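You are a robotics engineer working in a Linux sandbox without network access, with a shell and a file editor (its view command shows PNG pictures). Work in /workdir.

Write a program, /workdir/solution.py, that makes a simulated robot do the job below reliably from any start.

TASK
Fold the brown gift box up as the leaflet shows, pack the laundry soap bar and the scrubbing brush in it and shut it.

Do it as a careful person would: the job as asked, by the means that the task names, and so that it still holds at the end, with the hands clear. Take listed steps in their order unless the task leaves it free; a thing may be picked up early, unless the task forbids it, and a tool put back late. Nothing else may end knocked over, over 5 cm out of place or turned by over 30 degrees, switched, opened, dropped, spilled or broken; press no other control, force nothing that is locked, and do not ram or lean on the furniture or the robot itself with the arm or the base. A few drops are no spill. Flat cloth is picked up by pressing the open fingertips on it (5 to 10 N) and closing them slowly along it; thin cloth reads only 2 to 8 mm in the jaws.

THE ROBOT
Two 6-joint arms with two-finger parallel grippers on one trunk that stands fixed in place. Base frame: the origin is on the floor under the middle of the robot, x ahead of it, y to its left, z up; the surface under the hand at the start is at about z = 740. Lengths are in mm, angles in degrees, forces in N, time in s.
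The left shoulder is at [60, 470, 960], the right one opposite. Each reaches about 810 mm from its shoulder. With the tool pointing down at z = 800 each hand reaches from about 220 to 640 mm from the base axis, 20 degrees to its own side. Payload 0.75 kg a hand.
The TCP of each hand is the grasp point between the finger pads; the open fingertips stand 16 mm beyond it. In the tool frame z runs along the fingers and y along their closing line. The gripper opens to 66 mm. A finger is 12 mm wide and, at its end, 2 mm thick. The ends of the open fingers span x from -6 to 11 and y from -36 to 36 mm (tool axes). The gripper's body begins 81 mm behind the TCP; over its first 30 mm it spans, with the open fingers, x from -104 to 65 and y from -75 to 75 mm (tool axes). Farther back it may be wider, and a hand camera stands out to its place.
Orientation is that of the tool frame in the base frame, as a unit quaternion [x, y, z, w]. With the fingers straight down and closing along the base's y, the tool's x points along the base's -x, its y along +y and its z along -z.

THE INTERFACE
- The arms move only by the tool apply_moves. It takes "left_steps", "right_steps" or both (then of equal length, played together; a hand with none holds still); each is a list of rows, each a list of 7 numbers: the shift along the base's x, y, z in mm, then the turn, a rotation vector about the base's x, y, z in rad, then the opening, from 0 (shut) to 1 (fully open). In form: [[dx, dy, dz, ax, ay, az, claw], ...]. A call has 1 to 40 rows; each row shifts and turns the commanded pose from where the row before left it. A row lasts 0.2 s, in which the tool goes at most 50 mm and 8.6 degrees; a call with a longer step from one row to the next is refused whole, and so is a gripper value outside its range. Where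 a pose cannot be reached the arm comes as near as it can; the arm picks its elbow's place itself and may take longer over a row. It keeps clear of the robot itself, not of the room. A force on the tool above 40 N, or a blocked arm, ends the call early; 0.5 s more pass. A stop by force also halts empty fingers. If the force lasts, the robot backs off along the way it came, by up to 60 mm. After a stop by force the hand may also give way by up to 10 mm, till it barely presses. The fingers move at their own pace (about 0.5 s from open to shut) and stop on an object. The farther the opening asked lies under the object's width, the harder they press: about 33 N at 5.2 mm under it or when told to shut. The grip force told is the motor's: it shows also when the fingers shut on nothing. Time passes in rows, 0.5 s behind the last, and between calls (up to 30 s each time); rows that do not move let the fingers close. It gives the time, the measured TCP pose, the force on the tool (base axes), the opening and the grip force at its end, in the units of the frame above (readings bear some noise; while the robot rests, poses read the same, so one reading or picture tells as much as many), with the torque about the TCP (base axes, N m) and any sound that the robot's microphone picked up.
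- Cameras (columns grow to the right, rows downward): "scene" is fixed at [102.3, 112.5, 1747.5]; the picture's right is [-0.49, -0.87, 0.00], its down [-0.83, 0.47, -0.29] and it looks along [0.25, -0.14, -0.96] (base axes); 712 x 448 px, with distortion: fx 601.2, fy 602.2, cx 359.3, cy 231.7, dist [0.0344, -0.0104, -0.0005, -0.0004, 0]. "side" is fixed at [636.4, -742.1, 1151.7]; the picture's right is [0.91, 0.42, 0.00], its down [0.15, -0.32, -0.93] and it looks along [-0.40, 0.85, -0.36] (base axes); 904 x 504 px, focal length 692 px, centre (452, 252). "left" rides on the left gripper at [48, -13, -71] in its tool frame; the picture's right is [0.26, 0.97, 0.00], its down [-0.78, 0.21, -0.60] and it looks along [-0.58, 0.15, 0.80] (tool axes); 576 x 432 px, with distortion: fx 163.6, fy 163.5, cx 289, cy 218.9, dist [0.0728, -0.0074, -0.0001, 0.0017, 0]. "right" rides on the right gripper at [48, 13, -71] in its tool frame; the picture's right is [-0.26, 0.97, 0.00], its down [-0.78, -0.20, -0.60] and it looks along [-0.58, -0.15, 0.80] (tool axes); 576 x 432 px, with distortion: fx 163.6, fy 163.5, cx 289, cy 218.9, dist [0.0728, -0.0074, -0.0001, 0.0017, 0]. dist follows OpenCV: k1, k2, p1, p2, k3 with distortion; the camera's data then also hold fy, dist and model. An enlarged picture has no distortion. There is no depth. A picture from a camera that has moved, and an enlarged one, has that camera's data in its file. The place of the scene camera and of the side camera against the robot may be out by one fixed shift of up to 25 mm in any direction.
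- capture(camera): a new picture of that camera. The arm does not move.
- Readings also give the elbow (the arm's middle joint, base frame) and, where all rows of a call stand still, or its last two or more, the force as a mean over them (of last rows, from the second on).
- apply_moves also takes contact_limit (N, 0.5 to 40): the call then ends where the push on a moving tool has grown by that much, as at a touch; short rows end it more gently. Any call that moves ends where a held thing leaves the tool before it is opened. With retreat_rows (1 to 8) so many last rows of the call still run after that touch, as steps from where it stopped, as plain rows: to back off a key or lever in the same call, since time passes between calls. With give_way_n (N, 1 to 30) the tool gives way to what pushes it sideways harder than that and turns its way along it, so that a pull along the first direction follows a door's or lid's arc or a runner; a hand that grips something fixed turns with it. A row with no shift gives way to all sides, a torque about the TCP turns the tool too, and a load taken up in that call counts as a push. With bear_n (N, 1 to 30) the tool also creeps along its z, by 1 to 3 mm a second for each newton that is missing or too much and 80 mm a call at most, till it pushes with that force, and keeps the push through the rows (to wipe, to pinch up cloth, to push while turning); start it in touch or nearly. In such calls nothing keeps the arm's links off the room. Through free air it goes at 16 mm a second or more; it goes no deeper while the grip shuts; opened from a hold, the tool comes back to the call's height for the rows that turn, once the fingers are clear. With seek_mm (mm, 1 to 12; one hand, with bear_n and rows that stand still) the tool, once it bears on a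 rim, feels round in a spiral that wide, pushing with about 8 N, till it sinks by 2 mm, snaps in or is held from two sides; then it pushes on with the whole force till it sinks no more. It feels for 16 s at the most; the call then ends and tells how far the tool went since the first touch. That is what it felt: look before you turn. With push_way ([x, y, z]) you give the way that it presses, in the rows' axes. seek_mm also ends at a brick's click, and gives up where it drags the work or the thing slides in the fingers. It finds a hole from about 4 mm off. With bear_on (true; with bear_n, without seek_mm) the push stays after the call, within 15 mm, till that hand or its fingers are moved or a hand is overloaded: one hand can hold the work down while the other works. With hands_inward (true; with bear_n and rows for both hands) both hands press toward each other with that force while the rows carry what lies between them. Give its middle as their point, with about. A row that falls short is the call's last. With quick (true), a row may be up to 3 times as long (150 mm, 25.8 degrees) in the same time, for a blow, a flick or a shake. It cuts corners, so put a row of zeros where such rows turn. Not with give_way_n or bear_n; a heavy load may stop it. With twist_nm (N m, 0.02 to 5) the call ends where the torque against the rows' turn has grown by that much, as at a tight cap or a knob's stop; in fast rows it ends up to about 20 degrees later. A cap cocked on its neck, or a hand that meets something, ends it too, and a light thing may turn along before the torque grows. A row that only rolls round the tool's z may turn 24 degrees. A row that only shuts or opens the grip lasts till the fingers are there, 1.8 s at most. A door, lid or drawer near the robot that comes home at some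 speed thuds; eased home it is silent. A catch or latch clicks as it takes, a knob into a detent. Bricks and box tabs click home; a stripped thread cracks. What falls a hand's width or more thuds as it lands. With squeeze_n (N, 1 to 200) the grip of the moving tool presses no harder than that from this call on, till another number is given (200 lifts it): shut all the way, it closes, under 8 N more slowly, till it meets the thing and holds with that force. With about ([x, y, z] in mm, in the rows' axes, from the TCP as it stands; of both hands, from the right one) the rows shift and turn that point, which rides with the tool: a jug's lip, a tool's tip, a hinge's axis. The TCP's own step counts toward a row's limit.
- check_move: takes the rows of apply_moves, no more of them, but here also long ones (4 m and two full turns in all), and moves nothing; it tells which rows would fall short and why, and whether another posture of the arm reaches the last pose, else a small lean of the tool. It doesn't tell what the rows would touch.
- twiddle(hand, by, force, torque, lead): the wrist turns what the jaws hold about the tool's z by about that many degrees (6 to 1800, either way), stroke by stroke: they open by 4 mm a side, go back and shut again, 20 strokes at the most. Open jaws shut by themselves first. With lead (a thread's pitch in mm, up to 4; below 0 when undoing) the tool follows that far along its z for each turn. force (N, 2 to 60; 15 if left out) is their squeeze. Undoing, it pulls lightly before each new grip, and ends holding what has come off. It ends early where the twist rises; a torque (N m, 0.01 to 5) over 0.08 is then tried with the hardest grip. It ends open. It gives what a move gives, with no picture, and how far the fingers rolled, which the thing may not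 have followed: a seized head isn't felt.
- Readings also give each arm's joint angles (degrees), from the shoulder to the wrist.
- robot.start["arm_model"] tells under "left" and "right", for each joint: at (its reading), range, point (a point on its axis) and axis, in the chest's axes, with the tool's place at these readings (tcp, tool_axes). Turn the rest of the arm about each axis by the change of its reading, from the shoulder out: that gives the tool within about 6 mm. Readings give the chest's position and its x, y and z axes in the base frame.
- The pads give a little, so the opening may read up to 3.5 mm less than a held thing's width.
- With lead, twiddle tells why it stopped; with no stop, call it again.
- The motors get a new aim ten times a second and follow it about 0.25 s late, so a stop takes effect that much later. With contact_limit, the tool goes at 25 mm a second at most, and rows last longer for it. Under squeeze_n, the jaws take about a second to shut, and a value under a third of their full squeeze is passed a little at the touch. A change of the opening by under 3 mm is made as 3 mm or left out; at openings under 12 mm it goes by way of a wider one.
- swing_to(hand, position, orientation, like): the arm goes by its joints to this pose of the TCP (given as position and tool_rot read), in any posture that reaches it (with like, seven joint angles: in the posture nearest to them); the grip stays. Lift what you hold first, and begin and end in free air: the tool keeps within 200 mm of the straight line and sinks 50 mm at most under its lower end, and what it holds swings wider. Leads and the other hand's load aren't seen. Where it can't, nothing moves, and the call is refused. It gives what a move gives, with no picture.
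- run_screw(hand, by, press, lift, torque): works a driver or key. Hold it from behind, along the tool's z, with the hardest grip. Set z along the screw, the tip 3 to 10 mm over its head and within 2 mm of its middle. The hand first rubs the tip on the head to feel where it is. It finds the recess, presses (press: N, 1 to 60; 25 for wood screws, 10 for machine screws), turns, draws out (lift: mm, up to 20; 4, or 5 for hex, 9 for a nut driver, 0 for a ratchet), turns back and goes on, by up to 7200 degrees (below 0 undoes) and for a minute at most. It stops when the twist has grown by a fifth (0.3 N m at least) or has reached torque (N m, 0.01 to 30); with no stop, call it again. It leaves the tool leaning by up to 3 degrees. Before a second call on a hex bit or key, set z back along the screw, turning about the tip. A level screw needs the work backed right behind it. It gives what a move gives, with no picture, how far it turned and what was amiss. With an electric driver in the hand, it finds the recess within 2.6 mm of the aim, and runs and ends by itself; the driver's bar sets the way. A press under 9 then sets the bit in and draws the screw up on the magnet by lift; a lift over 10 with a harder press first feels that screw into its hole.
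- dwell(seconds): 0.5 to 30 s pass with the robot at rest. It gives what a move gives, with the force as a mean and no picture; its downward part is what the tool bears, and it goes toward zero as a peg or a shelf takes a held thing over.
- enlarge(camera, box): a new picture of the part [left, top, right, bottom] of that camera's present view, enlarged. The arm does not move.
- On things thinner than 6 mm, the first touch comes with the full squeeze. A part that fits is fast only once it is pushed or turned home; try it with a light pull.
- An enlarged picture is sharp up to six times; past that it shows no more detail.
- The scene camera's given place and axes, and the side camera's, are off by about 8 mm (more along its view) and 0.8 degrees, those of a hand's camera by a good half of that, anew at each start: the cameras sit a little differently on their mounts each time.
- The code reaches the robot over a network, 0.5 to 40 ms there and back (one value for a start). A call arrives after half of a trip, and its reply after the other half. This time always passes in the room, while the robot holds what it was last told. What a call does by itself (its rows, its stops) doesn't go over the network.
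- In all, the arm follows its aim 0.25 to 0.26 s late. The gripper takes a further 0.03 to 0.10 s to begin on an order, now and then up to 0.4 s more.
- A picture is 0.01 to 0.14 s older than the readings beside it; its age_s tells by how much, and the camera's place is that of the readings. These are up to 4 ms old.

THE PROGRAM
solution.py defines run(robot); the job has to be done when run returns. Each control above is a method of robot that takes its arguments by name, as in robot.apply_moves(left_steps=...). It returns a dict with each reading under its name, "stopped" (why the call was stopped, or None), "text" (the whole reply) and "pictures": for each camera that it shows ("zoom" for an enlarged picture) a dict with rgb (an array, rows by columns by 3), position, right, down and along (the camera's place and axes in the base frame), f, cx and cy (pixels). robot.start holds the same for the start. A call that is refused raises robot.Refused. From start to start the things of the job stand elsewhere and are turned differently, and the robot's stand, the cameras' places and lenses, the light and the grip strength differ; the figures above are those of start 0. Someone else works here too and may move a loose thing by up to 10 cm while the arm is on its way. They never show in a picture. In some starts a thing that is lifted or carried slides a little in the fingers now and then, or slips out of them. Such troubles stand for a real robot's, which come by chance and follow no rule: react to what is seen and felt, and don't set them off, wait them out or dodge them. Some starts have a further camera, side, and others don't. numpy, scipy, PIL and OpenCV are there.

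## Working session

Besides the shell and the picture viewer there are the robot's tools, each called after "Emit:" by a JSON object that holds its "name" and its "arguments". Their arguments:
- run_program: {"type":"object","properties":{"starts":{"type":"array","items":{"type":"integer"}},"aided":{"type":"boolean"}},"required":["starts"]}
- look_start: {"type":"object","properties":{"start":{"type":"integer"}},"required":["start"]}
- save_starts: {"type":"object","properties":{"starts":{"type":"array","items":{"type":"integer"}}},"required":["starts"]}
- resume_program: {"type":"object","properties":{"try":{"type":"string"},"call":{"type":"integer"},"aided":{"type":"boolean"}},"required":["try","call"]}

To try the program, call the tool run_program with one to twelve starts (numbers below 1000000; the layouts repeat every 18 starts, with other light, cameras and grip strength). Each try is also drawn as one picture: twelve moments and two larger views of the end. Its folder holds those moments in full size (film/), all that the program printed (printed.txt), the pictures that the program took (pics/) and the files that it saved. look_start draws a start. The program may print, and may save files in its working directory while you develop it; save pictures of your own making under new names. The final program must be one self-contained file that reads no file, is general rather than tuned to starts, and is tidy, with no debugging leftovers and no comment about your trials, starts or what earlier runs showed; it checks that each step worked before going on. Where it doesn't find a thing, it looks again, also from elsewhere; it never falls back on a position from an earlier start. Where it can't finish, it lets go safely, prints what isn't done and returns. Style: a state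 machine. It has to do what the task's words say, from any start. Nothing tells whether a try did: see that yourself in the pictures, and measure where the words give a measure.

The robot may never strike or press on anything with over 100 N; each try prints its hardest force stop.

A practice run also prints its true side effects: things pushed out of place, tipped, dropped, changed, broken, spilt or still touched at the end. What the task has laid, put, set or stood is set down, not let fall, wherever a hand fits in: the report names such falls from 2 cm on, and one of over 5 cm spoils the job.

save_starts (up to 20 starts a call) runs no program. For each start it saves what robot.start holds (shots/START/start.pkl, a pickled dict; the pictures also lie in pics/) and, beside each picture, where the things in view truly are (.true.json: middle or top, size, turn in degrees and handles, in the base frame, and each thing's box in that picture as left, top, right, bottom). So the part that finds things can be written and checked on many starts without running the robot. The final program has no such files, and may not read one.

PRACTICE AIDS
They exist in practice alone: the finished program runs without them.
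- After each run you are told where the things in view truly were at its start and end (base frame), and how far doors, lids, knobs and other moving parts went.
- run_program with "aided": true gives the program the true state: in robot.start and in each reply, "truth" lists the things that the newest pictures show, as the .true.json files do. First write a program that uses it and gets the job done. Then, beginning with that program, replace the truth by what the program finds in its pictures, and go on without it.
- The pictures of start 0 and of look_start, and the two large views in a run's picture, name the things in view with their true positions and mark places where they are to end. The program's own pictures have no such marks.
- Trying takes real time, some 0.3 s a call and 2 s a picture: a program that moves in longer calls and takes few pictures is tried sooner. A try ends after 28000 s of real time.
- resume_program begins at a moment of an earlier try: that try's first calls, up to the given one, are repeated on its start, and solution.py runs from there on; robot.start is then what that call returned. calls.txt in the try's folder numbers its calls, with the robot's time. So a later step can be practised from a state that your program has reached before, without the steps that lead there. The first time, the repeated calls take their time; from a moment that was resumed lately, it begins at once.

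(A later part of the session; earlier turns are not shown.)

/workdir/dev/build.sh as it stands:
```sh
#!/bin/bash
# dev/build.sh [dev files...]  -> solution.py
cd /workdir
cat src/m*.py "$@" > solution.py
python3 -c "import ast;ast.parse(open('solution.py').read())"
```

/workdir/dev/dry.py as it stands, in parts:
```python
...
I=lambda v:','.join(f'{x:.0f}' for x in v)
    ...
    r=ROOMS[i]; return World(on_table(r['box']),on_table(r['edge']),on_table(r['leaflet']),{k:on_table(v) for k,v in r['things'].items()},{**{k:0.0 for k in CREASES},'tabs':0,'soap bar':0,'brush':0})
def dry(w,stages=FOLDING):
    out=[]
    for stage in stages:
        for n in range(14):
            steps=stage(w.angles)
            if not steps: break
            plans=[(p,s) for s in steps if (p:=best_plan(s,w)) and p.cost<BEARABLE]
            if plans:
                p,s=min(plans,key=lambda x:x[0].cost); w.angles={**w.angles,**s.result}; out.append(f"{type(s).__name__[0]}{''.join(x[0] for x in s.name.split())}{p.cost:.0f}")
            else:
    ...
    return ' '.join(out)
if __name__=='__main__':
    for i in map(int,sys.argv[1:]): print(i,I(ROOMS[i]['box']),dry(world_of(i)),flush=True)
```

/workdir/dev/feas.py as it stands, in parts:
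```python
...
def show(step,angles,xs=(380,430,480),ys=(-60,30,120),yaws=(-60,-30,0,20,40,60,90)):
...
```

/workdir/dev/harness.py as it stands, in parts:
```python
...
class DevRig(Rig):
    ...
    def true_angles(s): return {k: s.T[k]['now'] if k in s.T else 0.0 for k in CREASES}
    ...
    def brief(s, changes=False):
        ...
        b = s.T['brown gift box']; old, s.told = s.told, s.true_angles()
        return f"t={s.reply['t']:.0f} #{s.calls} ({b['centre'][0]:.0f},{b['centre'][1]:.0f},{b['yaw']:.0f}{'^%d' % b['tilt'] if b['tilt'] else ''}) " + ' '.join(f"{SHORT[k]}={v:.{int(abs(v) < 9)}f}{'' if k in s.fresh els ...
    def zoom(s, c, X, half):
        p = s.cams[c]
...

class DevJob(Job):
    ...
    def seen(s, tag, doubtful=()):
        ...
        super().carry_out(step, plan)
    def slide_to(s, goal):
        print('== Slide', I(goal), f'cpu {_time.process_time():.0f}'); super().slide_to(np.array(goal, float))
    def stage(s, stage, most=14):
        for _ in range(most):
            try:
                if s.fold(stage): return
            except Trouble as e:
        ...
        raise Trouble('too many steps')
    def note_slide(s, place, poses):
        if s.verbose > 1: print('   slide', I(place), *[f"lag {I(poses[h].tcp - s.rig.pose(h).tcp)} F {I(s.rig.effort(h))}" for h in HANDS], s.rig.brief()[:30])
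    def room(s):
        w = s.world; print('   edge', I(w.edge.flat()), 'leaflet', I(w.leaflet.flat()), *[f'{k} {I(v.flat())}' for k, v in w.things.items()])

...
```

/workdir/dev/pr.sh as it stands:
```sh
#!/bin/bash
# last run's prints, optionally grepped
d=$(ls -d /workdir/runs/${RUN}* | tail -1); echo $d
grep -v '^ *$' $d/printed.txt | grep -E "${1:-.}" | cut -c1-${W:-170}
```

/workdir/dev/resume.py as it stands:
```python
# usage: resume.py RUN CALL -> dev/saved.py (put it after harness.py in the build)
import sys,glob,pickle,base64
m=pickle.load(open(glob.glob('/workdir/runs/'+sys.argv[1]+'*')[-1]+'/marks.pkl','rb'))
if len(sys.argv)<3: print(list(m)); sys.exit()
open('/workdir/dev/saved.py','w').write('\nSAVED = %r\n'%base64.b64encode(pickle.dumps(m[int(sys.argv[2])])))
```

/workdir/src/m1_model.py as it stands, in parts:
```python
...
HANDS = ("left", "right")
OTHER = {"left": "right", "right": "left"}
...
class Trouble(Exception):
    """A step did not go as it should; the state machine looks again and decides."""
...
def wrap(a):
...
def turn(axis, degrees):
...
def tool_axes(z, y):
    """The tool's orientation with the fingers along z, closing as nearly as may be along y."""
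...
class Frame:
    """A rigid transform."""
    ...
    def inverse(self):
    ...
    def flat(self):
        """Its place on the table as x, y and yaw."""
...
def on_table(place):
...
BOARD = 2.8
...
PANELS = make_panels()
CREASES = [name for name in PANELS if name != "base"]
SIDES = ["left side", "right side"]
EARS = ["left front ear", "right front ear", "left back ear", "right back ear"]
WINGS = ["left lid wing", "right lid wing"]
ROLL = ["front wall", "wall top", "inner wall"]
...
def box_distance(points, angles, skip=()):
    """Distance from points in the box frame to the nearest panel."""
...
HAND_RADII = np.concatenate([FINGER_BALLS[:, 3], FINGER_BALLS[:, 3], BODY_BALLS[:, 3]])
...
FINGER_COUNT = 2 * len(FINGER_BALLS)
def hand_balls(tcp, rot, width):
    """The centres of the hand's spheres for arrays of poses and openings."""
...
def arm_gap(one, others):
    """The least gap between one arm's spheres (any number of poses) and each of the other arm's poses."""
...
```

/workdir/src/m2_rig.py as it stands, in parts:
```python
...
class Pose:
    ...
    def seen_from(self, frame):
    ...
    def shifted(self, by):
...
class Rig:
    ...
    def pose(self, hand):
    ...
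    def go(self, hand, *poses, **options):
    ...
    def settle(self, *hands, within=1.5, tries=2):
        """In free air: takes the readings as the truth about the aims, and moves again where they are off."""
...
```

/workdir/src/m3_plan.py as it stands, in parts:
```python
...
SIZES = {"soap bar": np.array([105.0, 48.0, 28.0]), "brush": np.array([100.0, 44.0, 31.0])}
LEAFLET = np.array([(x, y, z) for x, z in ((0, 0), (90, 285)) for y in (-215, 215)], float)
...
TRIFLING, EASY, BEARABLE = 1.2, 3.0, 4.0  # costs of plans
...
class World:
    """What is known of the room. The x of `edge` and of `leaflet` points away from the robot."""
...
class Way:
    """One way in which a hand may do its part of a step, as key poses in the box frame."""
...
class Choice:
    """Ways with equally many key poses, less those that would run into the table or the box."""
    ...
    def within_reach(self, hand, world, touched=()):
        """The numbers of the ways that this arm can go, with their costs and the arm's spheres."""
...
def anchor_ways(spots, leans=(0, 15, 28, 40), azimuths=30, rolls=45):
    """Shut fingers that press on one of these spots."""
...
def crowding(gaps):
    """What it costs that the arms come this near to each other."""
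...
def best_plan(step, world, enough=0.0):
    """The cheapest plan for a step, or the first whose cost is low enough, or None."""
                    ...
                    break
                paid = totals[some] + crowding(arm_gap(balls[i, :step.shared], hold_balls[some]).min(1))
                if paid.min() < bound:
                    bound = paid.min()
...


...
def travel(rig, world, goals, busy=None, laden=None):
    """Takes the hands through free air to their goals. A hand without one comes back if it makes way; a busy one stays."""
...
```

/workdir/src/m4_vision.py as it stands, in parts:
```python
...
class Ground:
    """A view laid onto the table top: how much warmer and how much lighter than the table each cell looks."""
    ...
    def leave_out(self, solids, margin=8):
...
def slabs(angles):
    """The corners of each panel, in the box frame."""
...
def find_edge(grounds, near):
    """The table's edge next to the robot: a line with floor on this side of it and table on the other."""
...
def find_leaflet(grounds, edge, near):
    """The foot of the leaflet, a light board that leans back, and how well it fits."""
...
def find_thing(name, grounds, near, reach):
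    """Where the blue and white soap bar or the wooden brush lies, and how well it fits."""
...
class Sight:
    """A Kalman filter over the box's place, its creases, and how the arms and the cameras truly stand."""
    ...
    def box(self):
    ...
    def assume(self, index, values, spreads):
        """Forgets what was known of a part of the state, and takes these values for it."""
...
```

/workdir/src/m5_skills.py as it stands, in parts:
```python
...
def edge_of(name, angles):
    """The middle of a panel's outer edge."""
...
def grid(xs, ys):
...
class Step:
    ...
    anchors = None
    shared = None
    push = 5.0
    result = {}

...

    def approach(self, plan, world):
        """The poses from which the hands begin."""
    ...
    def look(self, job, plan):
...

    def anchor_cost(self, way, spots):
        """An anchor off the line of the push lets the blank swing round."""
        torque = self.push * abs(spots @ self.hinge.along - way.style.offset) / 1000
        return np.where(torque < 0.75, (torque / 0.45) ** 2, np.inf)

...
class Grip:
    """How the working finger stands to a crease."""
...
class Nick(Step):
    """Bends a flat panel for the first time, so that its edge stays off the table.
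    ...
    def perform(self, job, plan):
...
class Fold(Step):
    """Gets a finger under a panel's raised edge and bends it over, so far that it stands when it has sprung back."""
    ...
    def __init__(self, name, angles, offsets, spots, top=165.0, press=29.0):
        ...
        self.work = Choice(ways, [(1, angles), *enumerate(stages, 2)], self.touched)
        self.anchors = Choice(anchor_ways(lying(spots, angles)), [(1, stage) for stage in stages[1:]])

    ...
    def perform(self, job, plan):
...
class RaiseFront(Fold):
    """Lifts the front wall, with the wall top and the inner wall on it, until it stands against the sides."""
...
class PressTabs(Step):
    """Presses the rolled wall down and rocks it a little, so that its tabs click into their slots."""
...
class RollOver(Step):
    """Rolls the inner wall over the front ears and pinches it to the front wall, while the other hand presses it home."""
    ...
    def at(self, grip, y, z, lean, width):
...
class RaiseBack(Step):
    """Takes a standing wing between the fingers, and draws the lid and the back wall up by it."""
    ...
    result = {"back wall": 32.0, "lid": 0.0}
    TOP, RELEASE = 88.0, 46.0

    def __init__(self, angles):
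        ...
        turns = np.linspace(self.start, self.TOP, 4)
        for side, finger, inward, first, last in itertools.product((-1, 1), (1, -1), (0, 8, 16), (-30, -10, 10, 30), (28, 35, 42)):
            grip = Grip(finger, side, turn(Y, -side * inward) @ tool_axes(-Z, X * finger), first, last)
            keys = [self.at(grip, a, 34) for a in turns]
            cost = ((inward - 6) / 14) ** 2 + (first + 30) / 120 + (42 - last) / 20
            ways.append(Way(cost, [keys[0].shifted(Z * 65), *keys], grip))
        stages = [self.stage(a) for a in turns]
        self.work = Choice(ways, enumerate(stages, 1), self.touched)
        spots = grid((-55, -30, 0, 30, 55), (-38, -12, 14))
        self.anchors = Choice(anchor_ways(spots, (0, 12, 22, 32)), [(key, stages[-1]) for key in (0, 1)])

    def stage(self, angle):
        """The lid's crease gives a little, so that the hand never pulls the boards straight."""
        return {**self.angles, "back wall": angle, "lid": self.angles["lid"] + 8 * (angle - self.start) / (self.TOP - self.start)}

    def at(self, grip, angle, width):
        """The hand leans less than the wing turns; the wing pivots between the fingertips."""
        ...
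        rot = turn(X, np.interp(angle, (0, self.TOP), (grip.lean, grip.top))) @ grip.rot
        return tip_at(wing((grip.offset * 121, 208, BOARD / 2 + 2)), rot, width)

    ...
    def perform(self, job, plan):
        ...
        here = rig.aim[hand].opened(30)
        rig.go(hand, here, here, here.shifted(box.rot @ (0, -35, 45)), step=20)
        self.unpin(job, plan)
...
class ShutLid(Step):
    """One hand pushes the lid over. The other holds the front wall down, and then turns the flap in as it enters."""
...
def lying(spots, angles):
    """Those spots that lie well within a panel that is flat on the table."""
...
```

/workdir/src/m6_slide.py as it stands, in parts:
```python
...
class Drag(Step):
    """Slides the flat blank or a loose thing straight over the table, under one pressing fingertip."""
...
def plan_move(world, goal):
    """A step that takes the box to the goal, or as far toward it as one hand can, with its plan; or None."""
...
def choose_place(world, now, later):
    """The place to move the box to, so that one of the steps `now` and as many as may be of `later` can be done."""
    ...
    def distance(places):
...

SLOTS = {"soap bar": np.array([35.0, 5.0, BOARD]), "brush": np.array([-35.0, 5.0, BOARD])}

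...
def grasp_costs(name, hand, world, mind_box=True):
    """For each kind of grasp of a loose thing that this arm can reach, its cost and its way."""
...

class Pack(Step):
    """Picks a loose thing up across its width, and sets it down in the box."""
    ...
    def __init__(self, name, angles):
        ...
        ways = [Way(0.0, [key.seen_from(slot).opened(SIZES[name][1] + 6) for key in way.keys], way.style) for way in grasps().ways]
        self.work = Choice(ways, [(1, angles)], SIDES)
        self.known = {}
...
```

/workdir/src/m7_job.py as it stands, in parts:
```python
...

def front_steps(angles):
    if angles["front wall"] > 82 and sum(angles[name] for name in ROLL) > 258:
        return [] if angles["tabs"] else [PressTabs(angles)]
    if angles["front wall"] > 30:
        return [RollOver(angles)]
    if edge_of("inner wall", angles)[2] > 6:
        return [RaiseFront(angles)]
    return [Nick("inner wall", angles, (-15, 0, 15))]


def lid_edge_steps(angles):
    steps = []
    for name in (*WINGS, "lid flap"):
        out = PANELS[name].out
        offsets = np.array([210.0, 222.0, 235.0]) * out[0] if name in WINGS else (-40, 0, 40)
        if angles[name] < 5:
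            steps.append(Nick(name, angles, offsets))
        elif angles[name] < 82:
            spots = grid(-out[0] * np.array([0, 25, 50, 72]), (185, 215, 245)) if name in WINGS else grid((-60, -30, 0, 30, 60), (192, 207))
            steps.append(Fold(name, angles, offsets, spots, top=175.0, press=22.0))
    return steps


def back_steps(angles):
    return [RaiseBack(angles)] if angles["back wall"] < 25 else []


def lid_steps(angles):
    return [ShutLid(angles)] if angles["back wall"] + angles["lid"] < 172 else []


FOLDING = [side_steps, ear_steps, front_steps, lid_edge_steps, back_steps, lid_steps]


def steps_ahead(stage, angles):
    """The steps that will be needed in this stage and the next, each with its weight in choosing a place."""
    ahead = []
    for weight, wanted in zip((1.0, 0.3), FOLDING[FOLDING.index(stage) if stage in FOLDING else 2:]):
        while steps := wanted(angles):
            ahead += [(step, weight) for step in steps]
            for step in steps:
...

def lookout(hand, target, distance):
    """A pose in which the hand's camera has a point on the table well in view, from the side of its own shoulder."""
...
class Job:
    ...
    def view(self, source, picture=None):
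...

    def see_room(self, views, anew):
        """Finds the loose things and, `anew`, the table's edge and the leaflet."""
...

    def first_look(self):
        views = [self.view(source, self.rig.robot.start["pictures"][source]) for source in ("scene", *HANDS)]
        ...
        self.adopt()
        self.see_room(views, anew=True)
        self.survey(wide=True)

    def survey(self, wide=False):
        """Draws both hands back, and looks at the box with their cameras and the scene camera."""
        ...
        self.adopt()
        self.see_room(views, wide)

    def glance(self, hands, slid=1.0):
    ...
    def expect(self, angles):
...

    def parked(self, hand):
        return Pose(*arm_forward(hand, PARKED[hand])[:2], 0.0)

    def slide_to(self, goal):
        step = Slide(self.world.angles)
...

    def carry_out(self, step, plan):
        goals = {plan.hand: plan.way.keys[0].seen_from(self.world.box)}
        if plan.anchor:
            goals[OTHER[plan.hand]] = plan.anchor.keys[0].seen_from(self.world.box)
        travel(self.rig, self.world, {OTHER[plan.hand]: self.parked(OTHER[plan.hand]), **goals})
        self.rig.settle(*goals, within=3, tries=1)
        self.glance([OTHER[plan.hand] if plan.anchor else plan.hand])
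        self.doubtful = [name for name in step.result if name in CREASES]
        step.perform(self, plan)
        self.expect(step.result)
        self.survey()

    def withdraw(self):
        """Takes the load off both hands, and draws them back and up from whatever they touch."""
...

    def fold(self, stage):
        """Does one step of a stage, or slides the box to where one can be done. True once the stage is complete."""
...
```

```bash
cd /workdir; python3 - <<'EOF'
p='src/m6_slide.py'; s=open(p).read()
s=s.replace("np.array([35.0, 5.0, BOARD])","np.array([33.0, 5.0, BOARD])").replace("np.array([-35.0, 5.0, BOARD])","np.array([-33.0, 5.0, BOARD])")
s=s.replace("self.work = Choice(ways, [(1, angles)], SIDES)","self.work = Choice(ways, [(1, angles)])")
s=s.replace('''class Pack(Step):''','''def within_grasp(name, world):
    """Whether an arm could pick a loose thing up where it lies, if the box were out of the way."""
    return any(cost < 2.2 for hand in HANDS for cost, _ in grasp_costs(name, hand, world, mind_box=False).values())


def plan_fetch(name, world):
    """A step that drags a loose thing to where an arm can pick it up, with its plan."""
    thing, to_box = world.things[name], world.box.inverse()
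    spots = [to_box(thing((x, 0, SIZES[name][2]))) for x in (0, -18, 18)]
    others = replace(world, things={other: frame for other, frame in world.things.items() if other != name})
    rim = thing([(x, y, 40) for x in (-48, 0, 48) for y in (-20, 20)])
    for length, heading in itertools.product((60, 90, 120, 160, 200), range(0, 360, 20)):
        shift = turn(Z, heading) @ X * length
        swept = rim + np.linspace(0.15, 1, 7)[:, None, None] * shift
        room = np.minimum(others.distance(swept), box_distance(to_box(swept - Z * 38), world.angles))
        on_top = world.edge.inverse()(swept)[..., 0].min() > 20
        moved = replace(world, things={**world.things, name: Frame(thing.rot, thing.origin + shift)})
        if room.min() > 14 and room[-1].min() > 35 and on_top and within_grasp(name, moved):
            step = Drag(name, world, spots, shift)
            if plan := best_plan(step, world, TRIFLING):
                return step, plan
    raise Trouble(f"the {name} is out of reach")


class Pack(Step):''')
open(p,'w').write(s)

p='src/m5_skills.py'; s=open(p).read()
s=s.replace("self.anchors = Choice(anchor_ways(lying(spots, angles)), [(1, stage) for stage in stages[1:]])","self.anchors = Choice(anchor_ways(lying(spots, angles)), [(1, stage) for stage in stages[1:]])")
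open(p,'w').write(s)

p='src/m7_job.py'; s=open(p).read()
a=s.index('def front_steps'); b=s.index('def lookout')
s=s[:a]+'''def front_steps(angles):
    if angles["front wall"] > 82 and sum(angles[name] for name in ROLL) > 258:
        return [] if angles["tabs"] else [PressTabs(angles)]
    if angles["front wall"] > 30:
        return [RollOver(angles)]
    if edge_of("inner wall", angles)[2] > 6:
        return [RaiseFront(angles)]
    return [Nick("inner wall", angles, (-15, 0, 15))]


def lid_edge_steps(angles):
    steps, angles = [], {**angles, "back wall": 0.0, "lid": 0.0}
    for name in (*WINGS, "lid flap"):
        out = PANELS[name].out
        offsets = np.array([210.0, 222.0, 235.0]) * out[0] if name in WINGS else (-40, 0, 40)
        if angles[name] < 5:
            steps.append(Nick(name, angles, offsets))
        elif angles[name] < (88 if name in WINGS else 80):
            spots = grid(-out[0] * np.array([0, 25, 50, 72]), (185, 215, 245)) if name in WINGS else grid((-60, -30, 0, 30, 60), (192, 207))
            steps.append(Fold(name, angles, offsets, spots, top=175.0, press=22.0))
    return steps


def back_steps(angles):
    return [RaiseBack(angles)] if angles["back wall"] + angles["lid"] < 20 else []


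def pack_steps(angles):
    return [Pack(name, angles) for name in SIZES if not angles[name]]


def lid_steps(angles):
    return [ShutLid(angles)] if angles["back wall"] + angles["lid"] < 172 else []


STAGES = [side_steps, ear_steps, front_steps, lid_edge_steps, back_steps, pack_steps, lid_steps]


def steps_ahead(stage, angles):
    """The steps that will be needed in this stage and the next ones, each with its weight in choosing a place."""
    ahead, stages = [], STAGES[STAGES.index(stage):]
    for weight, wanted in zip((1.0, 0.3, 0.3) if stage is back_steps else (1.0, 0.3), stages):
        while steps := wanted(angles):
            ahead += [(step, weight) for step in steps]
            for step in steps:
                angles = {**angles, **step.result}
    return ahead


'''+s[b:]
a=s.index('    def slide_to(self, goal):'); b=s.index('    def withdraw(self):')
s=s[:a]+'''    def carry_out(self, step, plan):
        goals = step.approach(plan, self.world)
        travel(self.rig, self.world, {OTHER[plan.hand]: self.parked(OTHER[plan.hand]), **goals})
        self.rig.settle(*goals, within=3, tries=1)
        step.look(self, plan)
        self.doubtful = [name for name in step.result if name in CREASES]
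        self.world.failed += tuple(goals.items())
        step.perform(self, plan)
        self.expect(step.result)
        self.survey()

'''+s[b:]
s=s.replace('''    def parked(self, hand):''','''    def expect_box(self, place, doubt):
        self.sight.assume(Sight.PART["box"], place, (doubt / 2, doubt / 2, doubt / 5))

    def spot(self, name, hand):
        """Looks at a loose thing from above it, and makes sure that it is still where it was."""
        before = self.world.things.pop(name).flat()
        fit, frame = find_thing(name, self.grounds([self.view(hand)]), before, 130)
        if fit < 0.3:
            raise Trouble(f"the {name} is no longer there")
        place = frame.flat()
        place[2] = before[2] + wrap(2 * (place[2] - before[2])) / 2
        self.world.things[name] = on_table(place)
        if np.hypot(*(place - before)[:2]) > 20 or abs(place[2] - before[2]) > 15:
            raise Trouble(f"the {name} has been moved")

    def parked(self, hand):''')
a=s.index('    def see_room(self, views, anew):'); b=s.index('    def first_look(self):')
s=s[:a]+'''    def grounds(self, views):
        """The views laid onto the table, less the box and, where they are known, the leaflet and the floor."""
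        world, grounds = self.world, [Ground(view) for view in views]
        for ground in grounds:
            ground.leave_out([world.box(corners) for corners in slabs(world.angles)])
            if world.edge:
                ground.leave_out([world.leaflet(LEAFLET)], 16)
                ground.known &= (ground.cells - world.edge.origin[:2]) @ world.edge.rot[:2, 0] > 0
        return grounds

    def see_room(self, views):
        """Finds the table's edge and the leaflet."""
        world, near = self.world, self.world.box.flat()
        world.edge = None
        grounds = self.grounds(views)
        world.edge = find_edge(grounds, near)
        world.leaflet = find_leaflet(grounds, world.edge, near)[1]

    def see_things(self, views):
        grounds = self.grounds(views)
        for name in SIZES:
            fit, frame = find_thing(name, grounds, self.world.box.flat(), 700)
            if fit > 0.6:
                self.world.things[name] = frame

'''+s[b:]
s=s.replace('''        self.see_room(views, anew=True)
        self.survey(wide=True)''','''        self.see_room(views)
        self.see_things(views)
        self.survey(wide=True)''')
s=s.replace('''        self.see_room(views, wide)
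''','''        if wide:
            self.see_room(views)
        self.see_things(views)
''')
a=s.index('    def fold(self, stage):')
s=s[:a]+'''    def move_box(self, goal):
        for _ in range(3):
            off = self.world.box.flat() - goal
            if np.hypot(*off[:2]) < 14 and abs(wrap(off[2])) < 5 or not (move := plan_move(self.world, goal)):
                return
            self.carry_out(*move)

    def advance(self, stage):
        """Does one step of a stage, or moves the box to where one can be done. True once the stage is complete."""
        steps = stage(self.world.angles)
        plans = [(plan, step) for step in steps if (plan := best_plan(step, self.world)) and plan.cost < BEARABLE]
        if plans:
            plan, step = min(plans, key=lambda pair: pair[0].cost)
            self.carry_out(step, plan)
        elif steps and stage is pack_steps and not any(within_grasp(step.name, self.world) for step in steps):
            self.carry_out(*plan_fetch(steps[0].name, self.world))
        elif steps:
            self.move_box(choose_place(self.world, steps, steps_ahead(stage, self.world.angles)))
        return not steps
'''
open(p,'w').write(s)

p='dev/harness.py'; s=open(p).read()
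a=s.index('    def slide_to(s, goal):'); b=s.index('    def stage(s, stage')
s=s[:a]+'''    def move_box(s, goal):
        print('== Move to', I(goal), f'cpu {_time.process_time():.0f}'); super().move_box(np.array(goal, float))
    def spot(s, name, hand):
        try: super().spot(name, hand)
        finally:
            s.seen('spot'); t = [v for k, v in s.rig.T.items() if name in k]
            print('   spot', I(s.world.things[name].flat()) if name in s.world.things else None, 'true', *[I([*v['centre'], v['yaw']]) for v in t])
'''+s[b:]
s=s.replace("if s.fold(stage): return","if s.advance(stage): return")
a=s.index('    def note_slide'); b=s.index('    def room(s):')
s=s[:a]+s[b:]
s=s.replace("for k, v in s.true_angles().items() if (abs(v - old.get(k, 0)) if changes else abs(v)) > 0.6)","for k, v in s.true_angles().items() if (abs(v - old.get(k, 0)) if changes else abs(v)) > 0.6) + s.items(changes)")
s=s.replace("    def zoom(s, c, X, half):","""    lay = {}
    def items(s, changes):
        old, s.lay = s.lay, {k[-5:]: I([*v['centre'], v['yaw'], v['tilt']]) for k, v in s.T.items() if k in ('laundry soap bar', 'scrubbing brush')}
        return ''.join(f' {k}={v}' for k, v in s.lay.items() if v != old.get(k) or not changes)
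    def zoom(s, c, X, half):""")
open(p,'w').write(s)

p='dev/dry.py'; s=open(p).read()
a=s.index('def dry(w'); b=s.index("if __name__")
s=s[:a]+'''def dry(w,stages=STAGES):
    out=[]
    for stage in stages:
        for n in range(16):
            steps=stage(w.angles)
            if not steps: break
            plans=[(p,s) for s in steps if (p:=best_plan(s,w)) and p.cost<BEARABLE]
            try:
                if plans:
                    p,s=min(plans,key=lambda x:x[0].cost); w.angles={**w.angles,**s.result}; out.append(f"{type(s).__name__[0]}{''.join(x[0] for x in s.name.split())}{p.cost:.0f}")
                    if stage is pack_steps: del w.things[s.name]
                elif stage is pack_steps and not any(within_grasp(s.name,w) for s in steps):
                    s,p=plan_fetch(steps[0].name,w); w.things[s.name]=Frame(np.eye(3),s.shift)@w.things[s.name]; out.append(f'Fetch({I(s.shift)}){p.cost:.0f}')
                else:
                    t=time.time(); goal=choose_place(w,steps,steps_ahead(stage,w.angles)); t=time.time()-t; legs=''
                    for _ in range(3):
                        m=plan_move(w,goal)
                        if not m: legs+='!'; break
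                        s,p=m; w.box=on_table(s.places[-1] if hasattr(s,'places') else w.box.flat()+s.shift); legs+=f'{type(s).__name__[0]}{p.cost:.0f}'
                        if np.allclose(w.box.flat()[:2],goal[:2],atol=1) and abs(wrap(w.box.flat()[2]-goal[2]))<1: break
                    out.append(f"[{I(goal)} {legs} {t:.0f}s]")
            except Trouble as e: return ' '.join(out)+f' FAIL {steps[0].name}: {e}'
    return ' '.join(out)
'''+s[b:]
open(p,'w').write(s)
EOF
cat > dev/feas3.py <<'EOF'
from feas import *
A={k:0.0 for k in CREASES}; A.update({k:88.0 for k in SIDES}); A.update({k:92.0 for k in EARS}); A.update(dict.fromkeys(ROLL,90.0)); A.update(dict.fromkeys((*WINGS,'lid flap'),96.0)); A['tabs']=1
Y_=(-120,-90,-60,-30,0,30,60,90,120,150,180,210); P=dict(xs=(330,400,470),ys=(-110,0),yaws=Y_)
st=RaiseBack(A); show(st,A,**P); A={**A,**st.result}
show(ShutLid(A),A,**P)
EOF
dev/build.sh; cd dev; timeout 300 python3 feas3.py
```

```text
RaiseBack back wall 6 0
330   -    -    -    -    -    -    -    -    -    -    -    -  |  -    -    -    -    -    -    -    -    -    -    -    -  |
400   -    -    -    -    -    -    -    -    -    -    -    -  |  -    -    -    -    -    -    -    -    -    -    -    -  |
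470   -    -    -    -    -    -    -    -    -    -    -    -  |  -    -    -    -    -    -    -    -    -    -    -    -  |
0.0s
ShutLid lid 208 250
330   -    -    -   2.0l 2.0l  -    -    -    -    -   1.5r 1.7r|  -    -    -   1.7l 1.6l  -    -    -    -    -   1.6r 1.7r|
400   -    -    -   1.9l 2.5l  -    -    -    -   1.8r 1.7r 1.6r|  -    -    -   1.5l 1.6l 1.7l  -    -    -   1.7r 1.6r 1.5r|
470   -    -    -   2.9l 3.3l  -    -    -    -   1.8r 1.7r 1.9r|  -    -    -   1.8l 1.5l 2.3l  -    -    -   2.3r 1.5r 1.8r|
0.8s
```

```bash
cd /workdir/dev; cat > dbg1.py <<'EOF'
from feas import *
A={k:0.0 for k in CREASES}; A.update({k:88.0 for k in SIDES}); A.update({k:92.0 for k in EARS}); A.update(dict.fromkeys(ROLL,90.0)); A.update(dict.fromkeys((*WINGS,'lid flap'),96.0)); A['tabs']=1
st=RaiseBack(A)
def rooms(pose,ang,touched=()):
    b=hand_balls(pose.tcp,pose.rot,pose.width); out={}
    for n in PANELS:
        d=box_distance(b,ang,[k for k in PANELS if k!=n])-HAND_RADII-8*(np.arange(len(b))>=FINGER_COUNT)
        if n in touched: d=d[FINGER_COUNT:]
        if d.min()<0: out[n]=(round(d.min()),int(d.argmin()))
    return out
for finger in (1,-1):
  for inward in (0,8,16):
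    for last in (28,35,42):
        g=Grip(finger,1,turn(Y,-inward)@tool_axes(-Z,X*finger),-10,last)
        print(finger,inward,last,[rooms(st.at(g,a,34),st.stage(a),WINGS) for a in (0,88)], 'shut',rooms(st.at(g,88,3),st.stage(88),WINGS))
spots = grid((-55, -30, 0, 30, 55), (-38, -12, 14))
W=anchor_ways(spots,(0,12,22,32))
for stg in ([(1,st.stage(0))],[(1,st.stage(88))]):
    c=Choice(W,stg); print(len(W),len(c.ways),{tuple(w.style[:2]) for w in c.ways})
EOF
timeout 100 python3 dbg1.py
```

```text
1 0 28 [{}, {'lid flap': (-13, 10)}] shut {'lid flap': (-13, 10)}
1 0 35 [{}, {'lid flap': (-8, 10)}] shut {'lid flap': (-8, 10)}
1 0 42 [{}, {'lid flap': (-1, 10)}] shut {'lid flap': (-1, 10)}
1 8 28 [{}, {'lid flap': (-8, 10)}] shut {'lid flap': (-11, 10)}
1 8 35 [{}, {'lid flap': (-7, 10)}] shut {'lid flap': (-8, 10)}
1 8 42 [{}, {'lid flap': (-1, 10)}] shut {'lid flap': (-1, 10)}
1 16 28 [{}, {'lid flap': (-9, 16)}] shut {'lid flap': (-15, 4)}
1 16 35 [{}, {'lid flap': (-4, 16)}] shut {'lid flap': (-8, 4)}
1 16 42 [{}, {}] shut {'lid flap': (0, 10)}
-1 0 28 [{}, {'lid flap': (-15, 3)}] shut {'lid flap': (-15, 3)}
-1 0 35 [{}, {'lid flap': (-13, 3)}] shut {'lid flap': (-13, 3)}
-1 0 42 [{}, {'lid flap': (-5, 3)}] shut {'lid flap': (-5, 3)}
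-1 8 28 [{}, {'lid flap': (-10, 3)}] shut {'lid flap': (-12, 3)}
-1 8 35 [{}, {'lid flap': (-9, 3)}] shut {'lid flap': (-11, 3)}
-1 8 42 [{}, {'lid flap': (-5, 3)}] shut {'lid flap': (-5, 3)}
-1 16 28 [{}, {'lid flap': (-10, 5)}] shut {'lid flap': (-14, 9)}
-1 16 35 [{}, {'lid flap': (-6, 15)}] shut {'lid flap': (-12, 9)}
-1 16 42 [{}, {'lid flap': (-2, 3)}] shut {'lid flap': (-5, 3)}
4440 1727 {(np.float64(0.0), np.float64(-38.0)), (np.float64(-30.0), np.float64(14.0)), (np.float64(30.0), np.float64(14.0)), (np.float64(-30.0), np.float64(-12.0)), (np.float64(30.0), np.float64(-12.0)), (np.float64(-30.0), np.float64(-38.0)), (np.float64(30.0), np.float64(-38.0)), (np.float64(55.0), np.float64(14.0)), (np.float64(55.0), np.float64(-12.0)), (np.float64(55.0), np.float64(-38.0)), (np.float64(-55.0), np.float64(14.0)), (np.float64(0.0), np.float64(14.0)), (np.float64(-55.0), np.float64(-12.0)), (np.float64(0.0), np.float64(-12.0)), (np.float64(-55.0), np.float64(-38.0))}
4440 182 {(np.float64(0.0), np.float64(-38.0)), (np.float64(-30.0), np.float64(14.0)), (np.float64(30.0), np.float64(14.0)), (np.float64(-30.0), np.float64(-12.0)), (np.float64(30.0), np.float64(-12.0)), (np.float64(-30.0), np.float64(-38.0)), (np.float64(30.0), np.float64(-38.0)), (np.float64(55.0), np.float64(14.0)), (np.float64(55.0), np.float64(-12.0)), (np.float64(55.0), np.float64(-38.0)), (np.float64(-55.0), np.float64(14.0)), (np.float64(0.0), np.float64(14.0)), (np.float64(-55.0), np.float64(-12.0)), (np.float64(0.0), np.float64(-12.0)), (np.float64(-55.0), np.float64(-38.0))}
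```

```bash
cd /workdir; python3 - <<'EOF'
p='src/m5_skills.py'; s=open(p).read()
s=s.replace("wing((grip.offset * 121, 208, BOARD / 2 + 2))","wing((grip.offset * 120, 190, BOARD / 2 + 2))")
s=s.replace("TOP, RELEASE = 88.0, 46.0","TOP, RELEASE = 86.0, 46.0").replace('self.angles["lid"] + 8 * (angle','self.angles["lid"] + 6 * (angle')
s=s.replace("Choice(anchor_ways(spots, (0, 12, 22, 32)), [(key, stages[-1]) for key in (0, 1)])","Choice(anchor_ways(spots, (0, 12, 22, 32), rolls=30), [(0, self.stage(self.RELEASE)), (1, stages[-1])])")
s=s.replace("(28, 35, 42)):","(26, 34, 42)):").replace("(42 - last) / 20","(42 - last) / 30")
open(p,'w').write(s)
EOF
dev/build.sh; cd dev; timeout 300 python3 feas3.py
```

```text
RaiseBack back wall 52 335
330   -    -   5.4l  -    -    -    -    -    -   5.6r  -   4.8r| 4.6r  -   4.6l 3.5l  -    -    -    -    -    -    -   3.5r|
400   -   4.9r  -    -    -    -    -    -    -    -    -    -  | 4.6r 5.6r 4.6l 3.6l  -    -    -    -    -    -    -   3.6r|
470   -    -    -    -    -    -    -    -    -    -    -    -  | 5.8r  -   5.8l 6.3l  -    -    -    -    -    -    -   6.3r|
0.8s
ShutLid lid 208 250
330   -    -    -   2.0l 2.0l  -    -    -    -    -   1.5r 1.7r|  -    -    -   1.7l 1.6l  -    -    -    -    -   1.6r 1.7r|
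400   -    -    -   1.9l 2.5l  -    -    -    -   1.8r 1.7r 1.6r|  -    -    -   1.5l 1.6l 1.7l  -    -    -   1.7r 1.6r 1.5r|
470   -    -    -   2.9l 3.3l  -    -    -    -   1.8r 1.7r 1.9r|  -    -    -   1.8l 1.5l 2.3l  -    -    -   2.3r 1.5r 1.8r|
0.7s
```

```bash
cd /workdir/dev; cat > dbg1.py <<'EOF'
from feas import *
A={k:0.0 for k in CREASES}; A.update({k:88.0 for k in SIDES}); A.update({k:92.0 for k in EARS}); A.update(dict.fromkeys(ROLL,90.0)); A.update(dict.fromkeys((*WINGS,'lid flap'),96.0)); A['tabs']=1
st=RaiseBack(A); I=lambda v:','.join(f'{x:.0f}' for x in v)
print(sorted({(w.style.finger*w.style.offset,round(abs(w.style.rot[0,2])*57),w.style.top,round(c-w.cost,1)) for w,c in zip(st.work.ways,st.work.cost)}))
print(np.percentile(st.anchors.cost,[0,10,50,90]))
for yaw in range(-120,240,30):
    w=World(on_table([380,0,yaw]),on_table([150,0,0]),on_table([900,0,0]),{},A); s=f'{yaw:4d}'
    for h in HANDS:
        n,c,b=st.work.within_reach(h,w); n2,c2,b2=st.anchors.within_reach(OTHER[h],w)
        s+=f' | {h[0]} work {len(n)} {c.min() if len(n) else 0:.1f} anchors {len(n2)} {c2.min() if len(n2) else 0:.1f}'
        if len(n) and len(n2): s+=f' gap {max(arm_gap(x,b2).min(1).max() for x in b):.0f}'
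    print(s)
EOF
timeout 100 python3 dbg1.py
```

```text
[(-1, 0, 34, np.float64(0.1)), (-1, 0, 34, np.float64(1.0)), (-1, 0, 42, np.float64(0.0)), (-1, 0, 42, np.float64(0.8)), (-1, 8, 42, np.float64(0.0)), (-1, 8, 42, np.float64(0.9)), (-1, 16, 42, np.float64(0.4)), (1, 0, 34, np.float64(0.1)), (1, 0, 34, np.float64(1.0)), (1, 0, 42, np.float64(0.0)), (1, 0, 42, np.float64(0.8)), (1, 8, 42, np.float64(0.0)), (1, 8, 42, np.float64(0.9)), (1, 16, 42, np.float64(0.4))]
[0.11755102 0.11755102 0.73609991 1.19510204]
-120 | l work 0 0.0 anchors 169 0.1 | r work 15 0.5 anchors 263 0.1 gap 14
 -90 | l work 3 1.6 anchors 232 0.1 gap 17 | r work 3 1.6 anchors 232 0.1 gap 17
 -60 | l work 15 0.5 anchors 263 0.1 gap 14 | r work 0 0.0 anchors 169 0.1
 -30 | l work 22 0.4 anchors 222 0.1 gap 17 | r work 0 0.0 anchors 122 0.2
   0 | l work 0 0.0 anchors 277 0.1 | r work 0 0.0 anchors 54 1.0
  30 | l work 0 0.0 anchors 240 0.1 | r work 0 0.0 anchors 0 0.0
  60 | l work 0 0.0 anchors 162 0.1 | r work 0 0.0 anchors 35 1.4
  90 | l work 0 0.0 anchors 104 0.3 | r work 0 0.0 anchors 104 0.3
 120 | l work 0 0.0 anchors 35 1.4 | r work 0 0.0 anchors 162 0.1
 150 | l work 0 0.0 anchors 0 0.0 | r work 0 0.0 anchors 240 0.1
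 180 | l work 0 0.0 anchors 54 1.0 | r work 0 0.0 anchors 277 0.1
 210 | l work 0 0.0 anchors 122 0.2 | r work 22 0.4 anchors 222 0.1 gap 17
```

```bash
cd /workdir; python3 - <<'EOF'
p='src/m3_plan.py'; s=open(p).read()
s=s.replace('''                paid = totals[some] + crowding(arm_gap(balls[i, :step.shared], hold_balls[some]).min(1))
''','''                hovering, pressing = hold_balls[some, 0], hold_balls[some, 1]
                paid = totals[some] + crowding(np.minimum(arm_gap(balls[i, [0, -1]], hovering), arm_gap(balls[i], pressing)))
''')
open(p,'w').write(s)
p='src/m5_skills.py'; s=open(p).read()
s=s.replace("    shared = None\n","")
s=s.replace("ways.append(Way(cost, [keys[0].shifted(Z * 65), *keys], grip))\n        stages = [self.stage(a) for a in turns]","ways.append(Way(cost, [keys[0].shifted(Z * 65), *keys, self.clear(grip)], grip))\n        stages = [self.stage(a) for a in turns]")
s=s.replace('''    def anchor_cost(self, way, spots):
        return (14 - spots[:, 1]) / 80
''','''    def clear(self, grip):
        return self.at(grip, self.RELEASE, 30).shifted((0, -25, 40))

    def anchor_cost(self, way, spots):
        return (14 - spots[:, 1]) / 80
''')
s=s.replace("rig.go(hand, here, here, here.shifted(box.rot @ (0, -35, 45)), step=20)","rig.go(hand, here, here, self.clear(grip).seen_from(box), step=20)")
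s=s.replace("(0, 8, 16), (-30, -10, 10, 30), (26, 34, 42))","(-6, 2, 10), (-30, -10, 10, 30), (30, 36, 42))").replace("((inward - 6) / 14) ** 2","((inward - 4) / 14) ** 2")
open(p,'w').write(s)
EOF
sed -i 's/ys=(-110,0)/ys=(-110,0)/' dev/feas3.py; dev/build.sh; cd dev; timeout 300 python3 feas3.py
```

```text
RaiseBack back wall 72 335
330  1.9r 3.5r 2.6l  -    -    -    -    -    -   3.4r 3.6r 2.2r| 1.6r 3.2l 1.6l 1.0l  -    -    -    -    -    -    -   1.0r|
400  2.5r 2.4r 3.4l  -    -    -    -    -   4.5r  -    -   5.0r| 2.0r 3.2l 2.0l 1.8l 4.5l  -    -    -    -    -   4.5r 1.8r|
470   -    -    -    -    -    -    -    -    -    -    -    -  | 2.8r  -   2.8l 3.2l  -    -    -    -    -    -    -   3.2r|
0.5s
ShutLid lid 208 250
330   -    -    -   2.0l 2.0l  -    -    -    -    -   1.5r 1.7r|  -    -    -   1.7l 1.6l  -    -    -    -    -   1.6r 1.7r|
400   -    -    -   1.9l 2.5l  -    -    -    -   1.8r 1.7r 1.6r|  -    -    -   1.5l 1.6l 1.7l  -    -    -   1.7r 1.6r 1.5r|
470   -    -    -   2.9l 3.3l  -    -    -    -   1.8r 1.7r 1.9r|  -    -    -   1.8l 1.5l 2.3l  -    -    -   2.3r 1.5r 1.8r|
0.6s
```

```bash
cd /workdir
cat > dev/t6.py <<'EOF'

def main(job):
    job.verbose = True
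    job.stage(back_steps, 5)
    job.stage(pack_steps, 7)
    job.stage(lid_steps, 3)
    job.rig.robot.dwell(seconds=5); job.survey()
    job.rig.zoom('side', job.world.box((0, 0, 30)), 170)
EOF
python3 dev/resume.py 056 703; dev/build.sh dev/harness.py dev/saved.py dev/t6.py; cd dev; (timeout 1500 python3 dry.py 15 2 9 1 11 13 17 14 > dry1.txt 2>&1 &) ; sleep 150; cat dry1.txt
```

```text
15 398,58,38 Nrs0 Frs1 Nls1 Fls2 Trbe2 Tlfe2 [435,60,99 C0 11s] Tlbe2 Sls0 Trfe3 Srs0 [480,-60,18 C1 7s] Niw1 Rfw1 [413,-30,9 C0 15s] Riw2 Nlf0 Nrlw1 Frlw3 Flf4 [547,-30,54 C1 8s] Nllw1 Fllw2 [390,0,324 C1 4s] Rbw1 Pb1 Psb1 Sl2
2 441,229,59 Nls0 Nrs0 [320,250,59 D0 8s] Frs3 FAIL left side: no place on the table suits the next step
```

Emit:
{"name": "resume_program", "arguments": {"try": "056_start15", "call": 703, "aided": true}}

```text
start 15: the program ran to its end; ended at 1028 s after 69 calls; force stops 0; side effects: gift soap was dropped, not set down; laundry soap bar was let fall 9 cm into its place; picture: runs/057_start15/film.png
truly, at the start (base frame, mm): brown gift box middle [398.0, 58.0, 741.0], turned 38.0 degrees; laundry soap bar middle [357.0, -330.0, 754.0], turned 12.0 degrees; brown gift box inside top [397.0, 60.0, 743.0], turned 38.0 degrees; scrubbing brush middle [336.0, -225.0, 755.0], turned 8.0 degrees; brown gift box back wall middle [333.0, 141.0, 741.0], turned to -0.0 degrees (shut 90.0, open 0.0); brown gift box left back ear middle [240.0, 65.0, 741.0], turned to 0.0 degrees (shut 90.0, open 0.0); brown gift box left side middle [303.0, -16.0, 741.0], turned to 0.0 degrees (shut 90.0, open 0.0); brown gift box lid middle [271.0, 220.0, 741.0], turned to -0.0 degrees (shut 90.0, open 0.0); brown gift box right back ear middle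 [429.0, 213.0, 741.0], turned to 0.0 degrees (shut 90.0, open 0.0); brown gift box right side middle [493.0, 133.0, 741.0], turned to -0.0 degrees (shut 90.0, open 0.0); brown gift box left lid wing middle [184.0, 156.0, 741.0], turned to 0.0 degrees (shut 90.0, open 0.0); brown gift box left front ear middle [367.0, -96.0, 741.0], turned to -0.0 degrees (shut 90.0, open 0.0); brown gift box front wall middle [463.0, -24.0, 741.0], turned to -0.0 degrees (shut 90.0, open 0.0); brown gift box right lid wing middle [355.0, 290.0, 741.0], turned to 0.0 degrees (shut 90.0, open 0.0); brown gift box wall top middle [483.0, -50.0, 741.0], turned to -0.0 degrees (shut 90.0, open 0.0); brown gift box right front ear middle [556.0, 52.0, 741.0], turned to -0.0 degrees (shut 90.0, open 0.0)
truly, at the end (base frame, mm): brown gift box middle [395.0, 3.0, 741.0], turned -37.0 degrees; laundry soap bar middle [427.0, -15.0, 757.0], turned 53.0 degrees; brown gift box inside top [396.0, 4.0, 743.0], turned -37.0 degrees; scrubbing brush middle [378.0, 30.0, 758.0], turned 53.0 degrees; brown gift box wall top middle [350.0, -56.0, 799.0], turned to 89.2 degrees (shut 90.0, open 0.0); brown gift box left lid wing middle [439.0, 203.0, 819.0], turned to 92.6 degrees (shut 90.0, open 0.0); brown gift box front wall middle [348.0, -59.0, 770.0], turned to 89.5 degrees (shut 90.0, open 0.0); brown gift box inner wall middle [352.0, -53.0, 771.0], turned to 90.1 degrees (shut 90.0, open 0.0); brown gift box left side middle [322.0, 58.0, 770.0], turned to 89.2 degrees (shut 90.0, open 0.0); brown gift box left back ear middle [389.0, 98.0, 770.0], turned to 90.8 degrees (shut 90.0, open 0.0); brown gift box right side middle [468.0, -53.0, 770.0], turned to 89.2 degrees (shut 90.0,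 open 0.0); brown gift box lid middle [511.0, 156.0, 798.0], turned to -0.5 degrees (shut 90.0, open 0.0); brown gift box lid flap middle [543.0, 197.0, 849.0], turned to 94.0 degrees (shut 90.0, open 0.0); brown gift box back wall middle [457.0, 84.0, 754.0], turned to 26.1 degrees (shut 90.0, open 0.0); brown gift box right back ear middle [487.0, 20.0, 770.0], turned to 97.0 degrees (shut 90.0, open 0.0); brown gift box right lid wing middle [575.0, 99.0, 819.0], turned to 95.9 degrees (shut 90.0, open 0.0)
truly, parts that move: brown gift box back wall turns from 90 (shut) to 0 (open) degrees: -0 at the start, -0.5 to 83.2 on the way, 26.1 at the end; brown gift box left back ear turns from 90 (shut) to 0 (open) degrees: 0 at the start, 0 to 91.4 on the way, 90.8 at the end; brown gift box left side turns from 90 (shut) to 0 (open) degrees: 0 at the start, 0 to 89.2 on the way, 89.2 at the end; brown gift box lid turns from 90 (shut) to 0 (open) degrees: -0 at the start, -0.5 to 8.8 on the way, -0.5 at the end; brown gift box right back ear turns from 90 (shut) to 0 (open) degrees: 0 at the start, 0 to 97.4 on the way, 97 at the end; brown gift box right side turns from 90 (shut) to 0 (open) degrees: -0 at the start, -0 to 89.2 on the way, 89.2 at the end; brown gift box left lid wing turns from 90 (shut) to 0 (open) degrees: 0 at the start, 0 to 172 on the way, 92.6 at the end; brown gift box left front ear turns from 90 (shut) to 0 (open) degrees: -0 at the start, -0 to 89.6 on the way, 89.6 at the end
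```

```bash
cd /workdir; dev/pr.sh | grep -v glance | head -150; cat dev/dry1.txt
```

```text
/workdir/runs/057_start15
   NOTE taken
== Move to 390,0,324 cpu 7
== Carry box right cost 0.4 z 2,0,-10 tip -38,-74,37
   carried tip -127,192,42 F 1,-0,-2 A -0,1,2 t=935 #710 (393,2,-36^2) fw=90 wt=90 iw=90 lf=94? ls=89 lfe=90 lbe=91 llw=96 rs=89 rbe=97 rlw=96 p bar=357,-330,754,12,0 bru
   done t=941 #715 (393,2,-36) fw=90 wt=89 iw=90 lf=94 ls=89 lfe=90? lbe=91 llw=96 rs=89 rbe=97 rlw=96 p bar=357,-330,754,12,0 brush=336,-225,755,8,0 | err -1,-3,-1 wt-42
== RaiseBack back wall left cost 1.1 z -0,-5,-9 tip -82,190,34 anchor 30,-12,3 -3,2,-9
   TROUBLE the box is not where it was t=949 #718 (393,2,-36) 
   done t=956 #723 (393,2,-36) fw=90 wt=89 iw=90 lf=94 ls=89 lfe=90? lbe=91 llw=96 rs=89 rbe=97 rlw=96 p bar=357,-330,754,12,0 brush=336,-225,755,8,0 | err -0,-3,-0 wt-42
== RaiseBack back wall left cost 1.1 z -0,-5,-9 tip -82,190,34 anchor 30,-12,3 -3,2,-9
   gripped 2.3 tip -81,192,34 F 7,0,-5 A -1,-0,-22 t=970 #731 (394,2,-37) llw=96
   raised 2.3 tip -83,52,115 F 11,-6,-3 A 0,0,-22 t=974 #732 (394,2,-37) bw=83 l=3.4 llw=95
   raised 2.3 tip -84,123,107 F -8,2,1 A -0,1,-22 t=976 #733 (395,3,-37) bw=45 l=8.8 llw=93
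   done t=985 #739 (395,3,-37) fw=90 wt=89 iw=90 bw=26 lf=94 ls=89 lfe=90? lbe=91 llw=93 rs=89 rbe=97 rlw=96 p bar=357,-330,754,12,0 brush=336,-225,755,8,0 | err -1,-4,-0
== Pack brush right cost 0.9 z 0,2,-10 tip -33,5,16
   spot 328,-232,9 true 336,-225,755,8
   gripped 43.3 tip 89,-224,12 F 1,-1,-3 A -1,-0,2 t=994 #745 (395,3,-37)  brush=338,-230,756,9,0
   down 43.3 tip -34,9,14 F -1,8,-8 A 0,-0,3 t=1004 #752 (395,3,-37)  brush=377,30,758,53,0
   done t=1008 #758 (395,3,-37) fw=90 wt=89 iw=90 bw=26 lf=94 ls=89 lfe=90? lbe=91 llw=93 rs=89 rbe=97 rlw=96 p bar=357,-330,754,12,0 brush=378,30,758,53,0 | err -1,-4,-0
== Pack soap bar right cost 1.3 z 1,2,-10 tip 33,5,16
   spot 348,-332,12 true 357,-330,754,12
   gripped 48.8 tip 165,-290,12 F 3,0,-5 A 1,-0,3 t=1016 #764 (395,3,-37)  p bar=358,-330,754,12,0
   TROUBLE the box is not where it was t=1023 #767 (395,3,-37)  p bar=427,-15,849,53,1
   done t=1028 #772 (395,3,-37) fw=90 wt=89 iw=90 bw=26 lf=94 ls=89 lfe=90? lbe=91 llw=93 rs=89 rbe=97 rlw=96 p bar=427,-15,757,53,0 brush=378,30,758,53,0 | err -1,-4,-0 
expr>
    elif steps and stage is pack_steps and not any(within_grasp(step.name, self.world) for step in steps):
                                                   ~~~~~~~~~~~~^^^^^^^^^^^^^^^^^^^^^^^
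  File "solution.py", line 1957, in within_grasp
    return any(cost < 2.2 for hand in HANDS for cost, _ in grasp_costs(name, hand, world, mind_box=False).values())
  File "solution.py", line 1957, in <genexpr>
    return any(cost < 2.2 for hand in HANDS for cost, _ in grasp_costs(name, hand, world, mind_box=False).values())
                                                           ~~~~~~~~~~~^^^^^^^^^^^^^^^^^^^^^^^^^^^^^^^^^^^
  File "solution.py", line 1949, in grasp_costs
    numbers, costs, balls = grasps().within_reach(hand, replace(world, box=world.things[name]), [name])
                                                                           ~~~~~~~~~~~~^^^^^^
KeyError: 'soap bar'
END t=1028 #772 (395,3,-37) fw=90 wt=89 iw=90 bw=26 lf=94 ls=89 lfe=90? lbe=91 llw=93 rs=89 rbe=97 rlw=96 p bar=427,-15,757,53,0 brush=378,30,758,53,0
15 398,58,38 Nrs0 Frs1 Nls1 Fls2 Trbe2 Tlfe2 [435,60,99 C0 11s] Tlbe2 Sls0 Trfe3 Srs0 [480,-60,18 C1 7s] Niw1 Rfw1 [413,-30,9 C0 15s] Riw2 Nlf0 Nrlw1 Frlw3 Flf4 [547,-30,54 C1 8s] Nllw1 Fllw2 [390,0,324 C1 4s] Rbw1 Pb1 Psb1 Sl2
2 441,229,59 Nls0 Nrs0 [320,250,59 D0 8s] Frs3 FAIL left side: no place on the table suits the next step
9 405,123,78 Nrs0 Frs1 Nls1 Fls2 Tlbe3 [345,90,54 C0 17s] Trbe2 Tlfe2 Sls0 [345,30,342 C1 16s] Trfe2 Srs1 [345,60,27 C1 9s] Niw1 Rfw0 Riw3 Nrlw1 Nlf2 [525,120,135 C0 12s] Nllw1 Fllw0 Flf2 Frlw3 [390,0,324 C1C0 3s] Rbw1 Psb2 Fetch(-85,-31,0)3 Pb2 Sl2
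1 353,105,32 Nrs0 Frs1 [345,120,54 C0 12s] Nls1 Fls2 Tlfe2 Trbe3 Trfe4 Srs0 [435,90,81 C0 7s] Tlbe2 Sls0 [322,180,0 C0 5s] Niw1 Rfw1 [345,30,342 C1 14s] Riw2 Nlf0 Nllw2 Nrlw2 [502,90,81 C1 16s] Frlw1 Fllw3 [412,150,162 C0 10s] Flf2 FAIL back wall: no place on the table suits the next step
11 323,115,-170 Nls0 Fls2 [390,30,126 C2C0 12s] Nrs0 Frs1 Trfe2 Tlbe2 [345,120,180 C1C0 8s] Tlfe2 Sls1 [390,120,198 C0 6s] Trbe3 [390,60,126 C1 4s] Srs1 Niw1 Rfw1 Riw4 [323,210,216 C0 17s] Nlf1 Nrlw2 Frlw1 Nllw2 Flf2 Fllw3 [323,30,225 C0 4s] Rbw1 Psb0 Pb1 Sl3
13 284,198,-167 Nls0 Fls2 FAIL right side: no place on the table suits the next step
17 349,199,74 Nls0 Nrs0 Frs2 Fls3 FAIL left front ear: no place on the table suits the next step
14 313,175,18 Nrs0 Frs1 [278,270,63 C0 7s] Nls1 FAIL left side: no place on the table suits the next step
```

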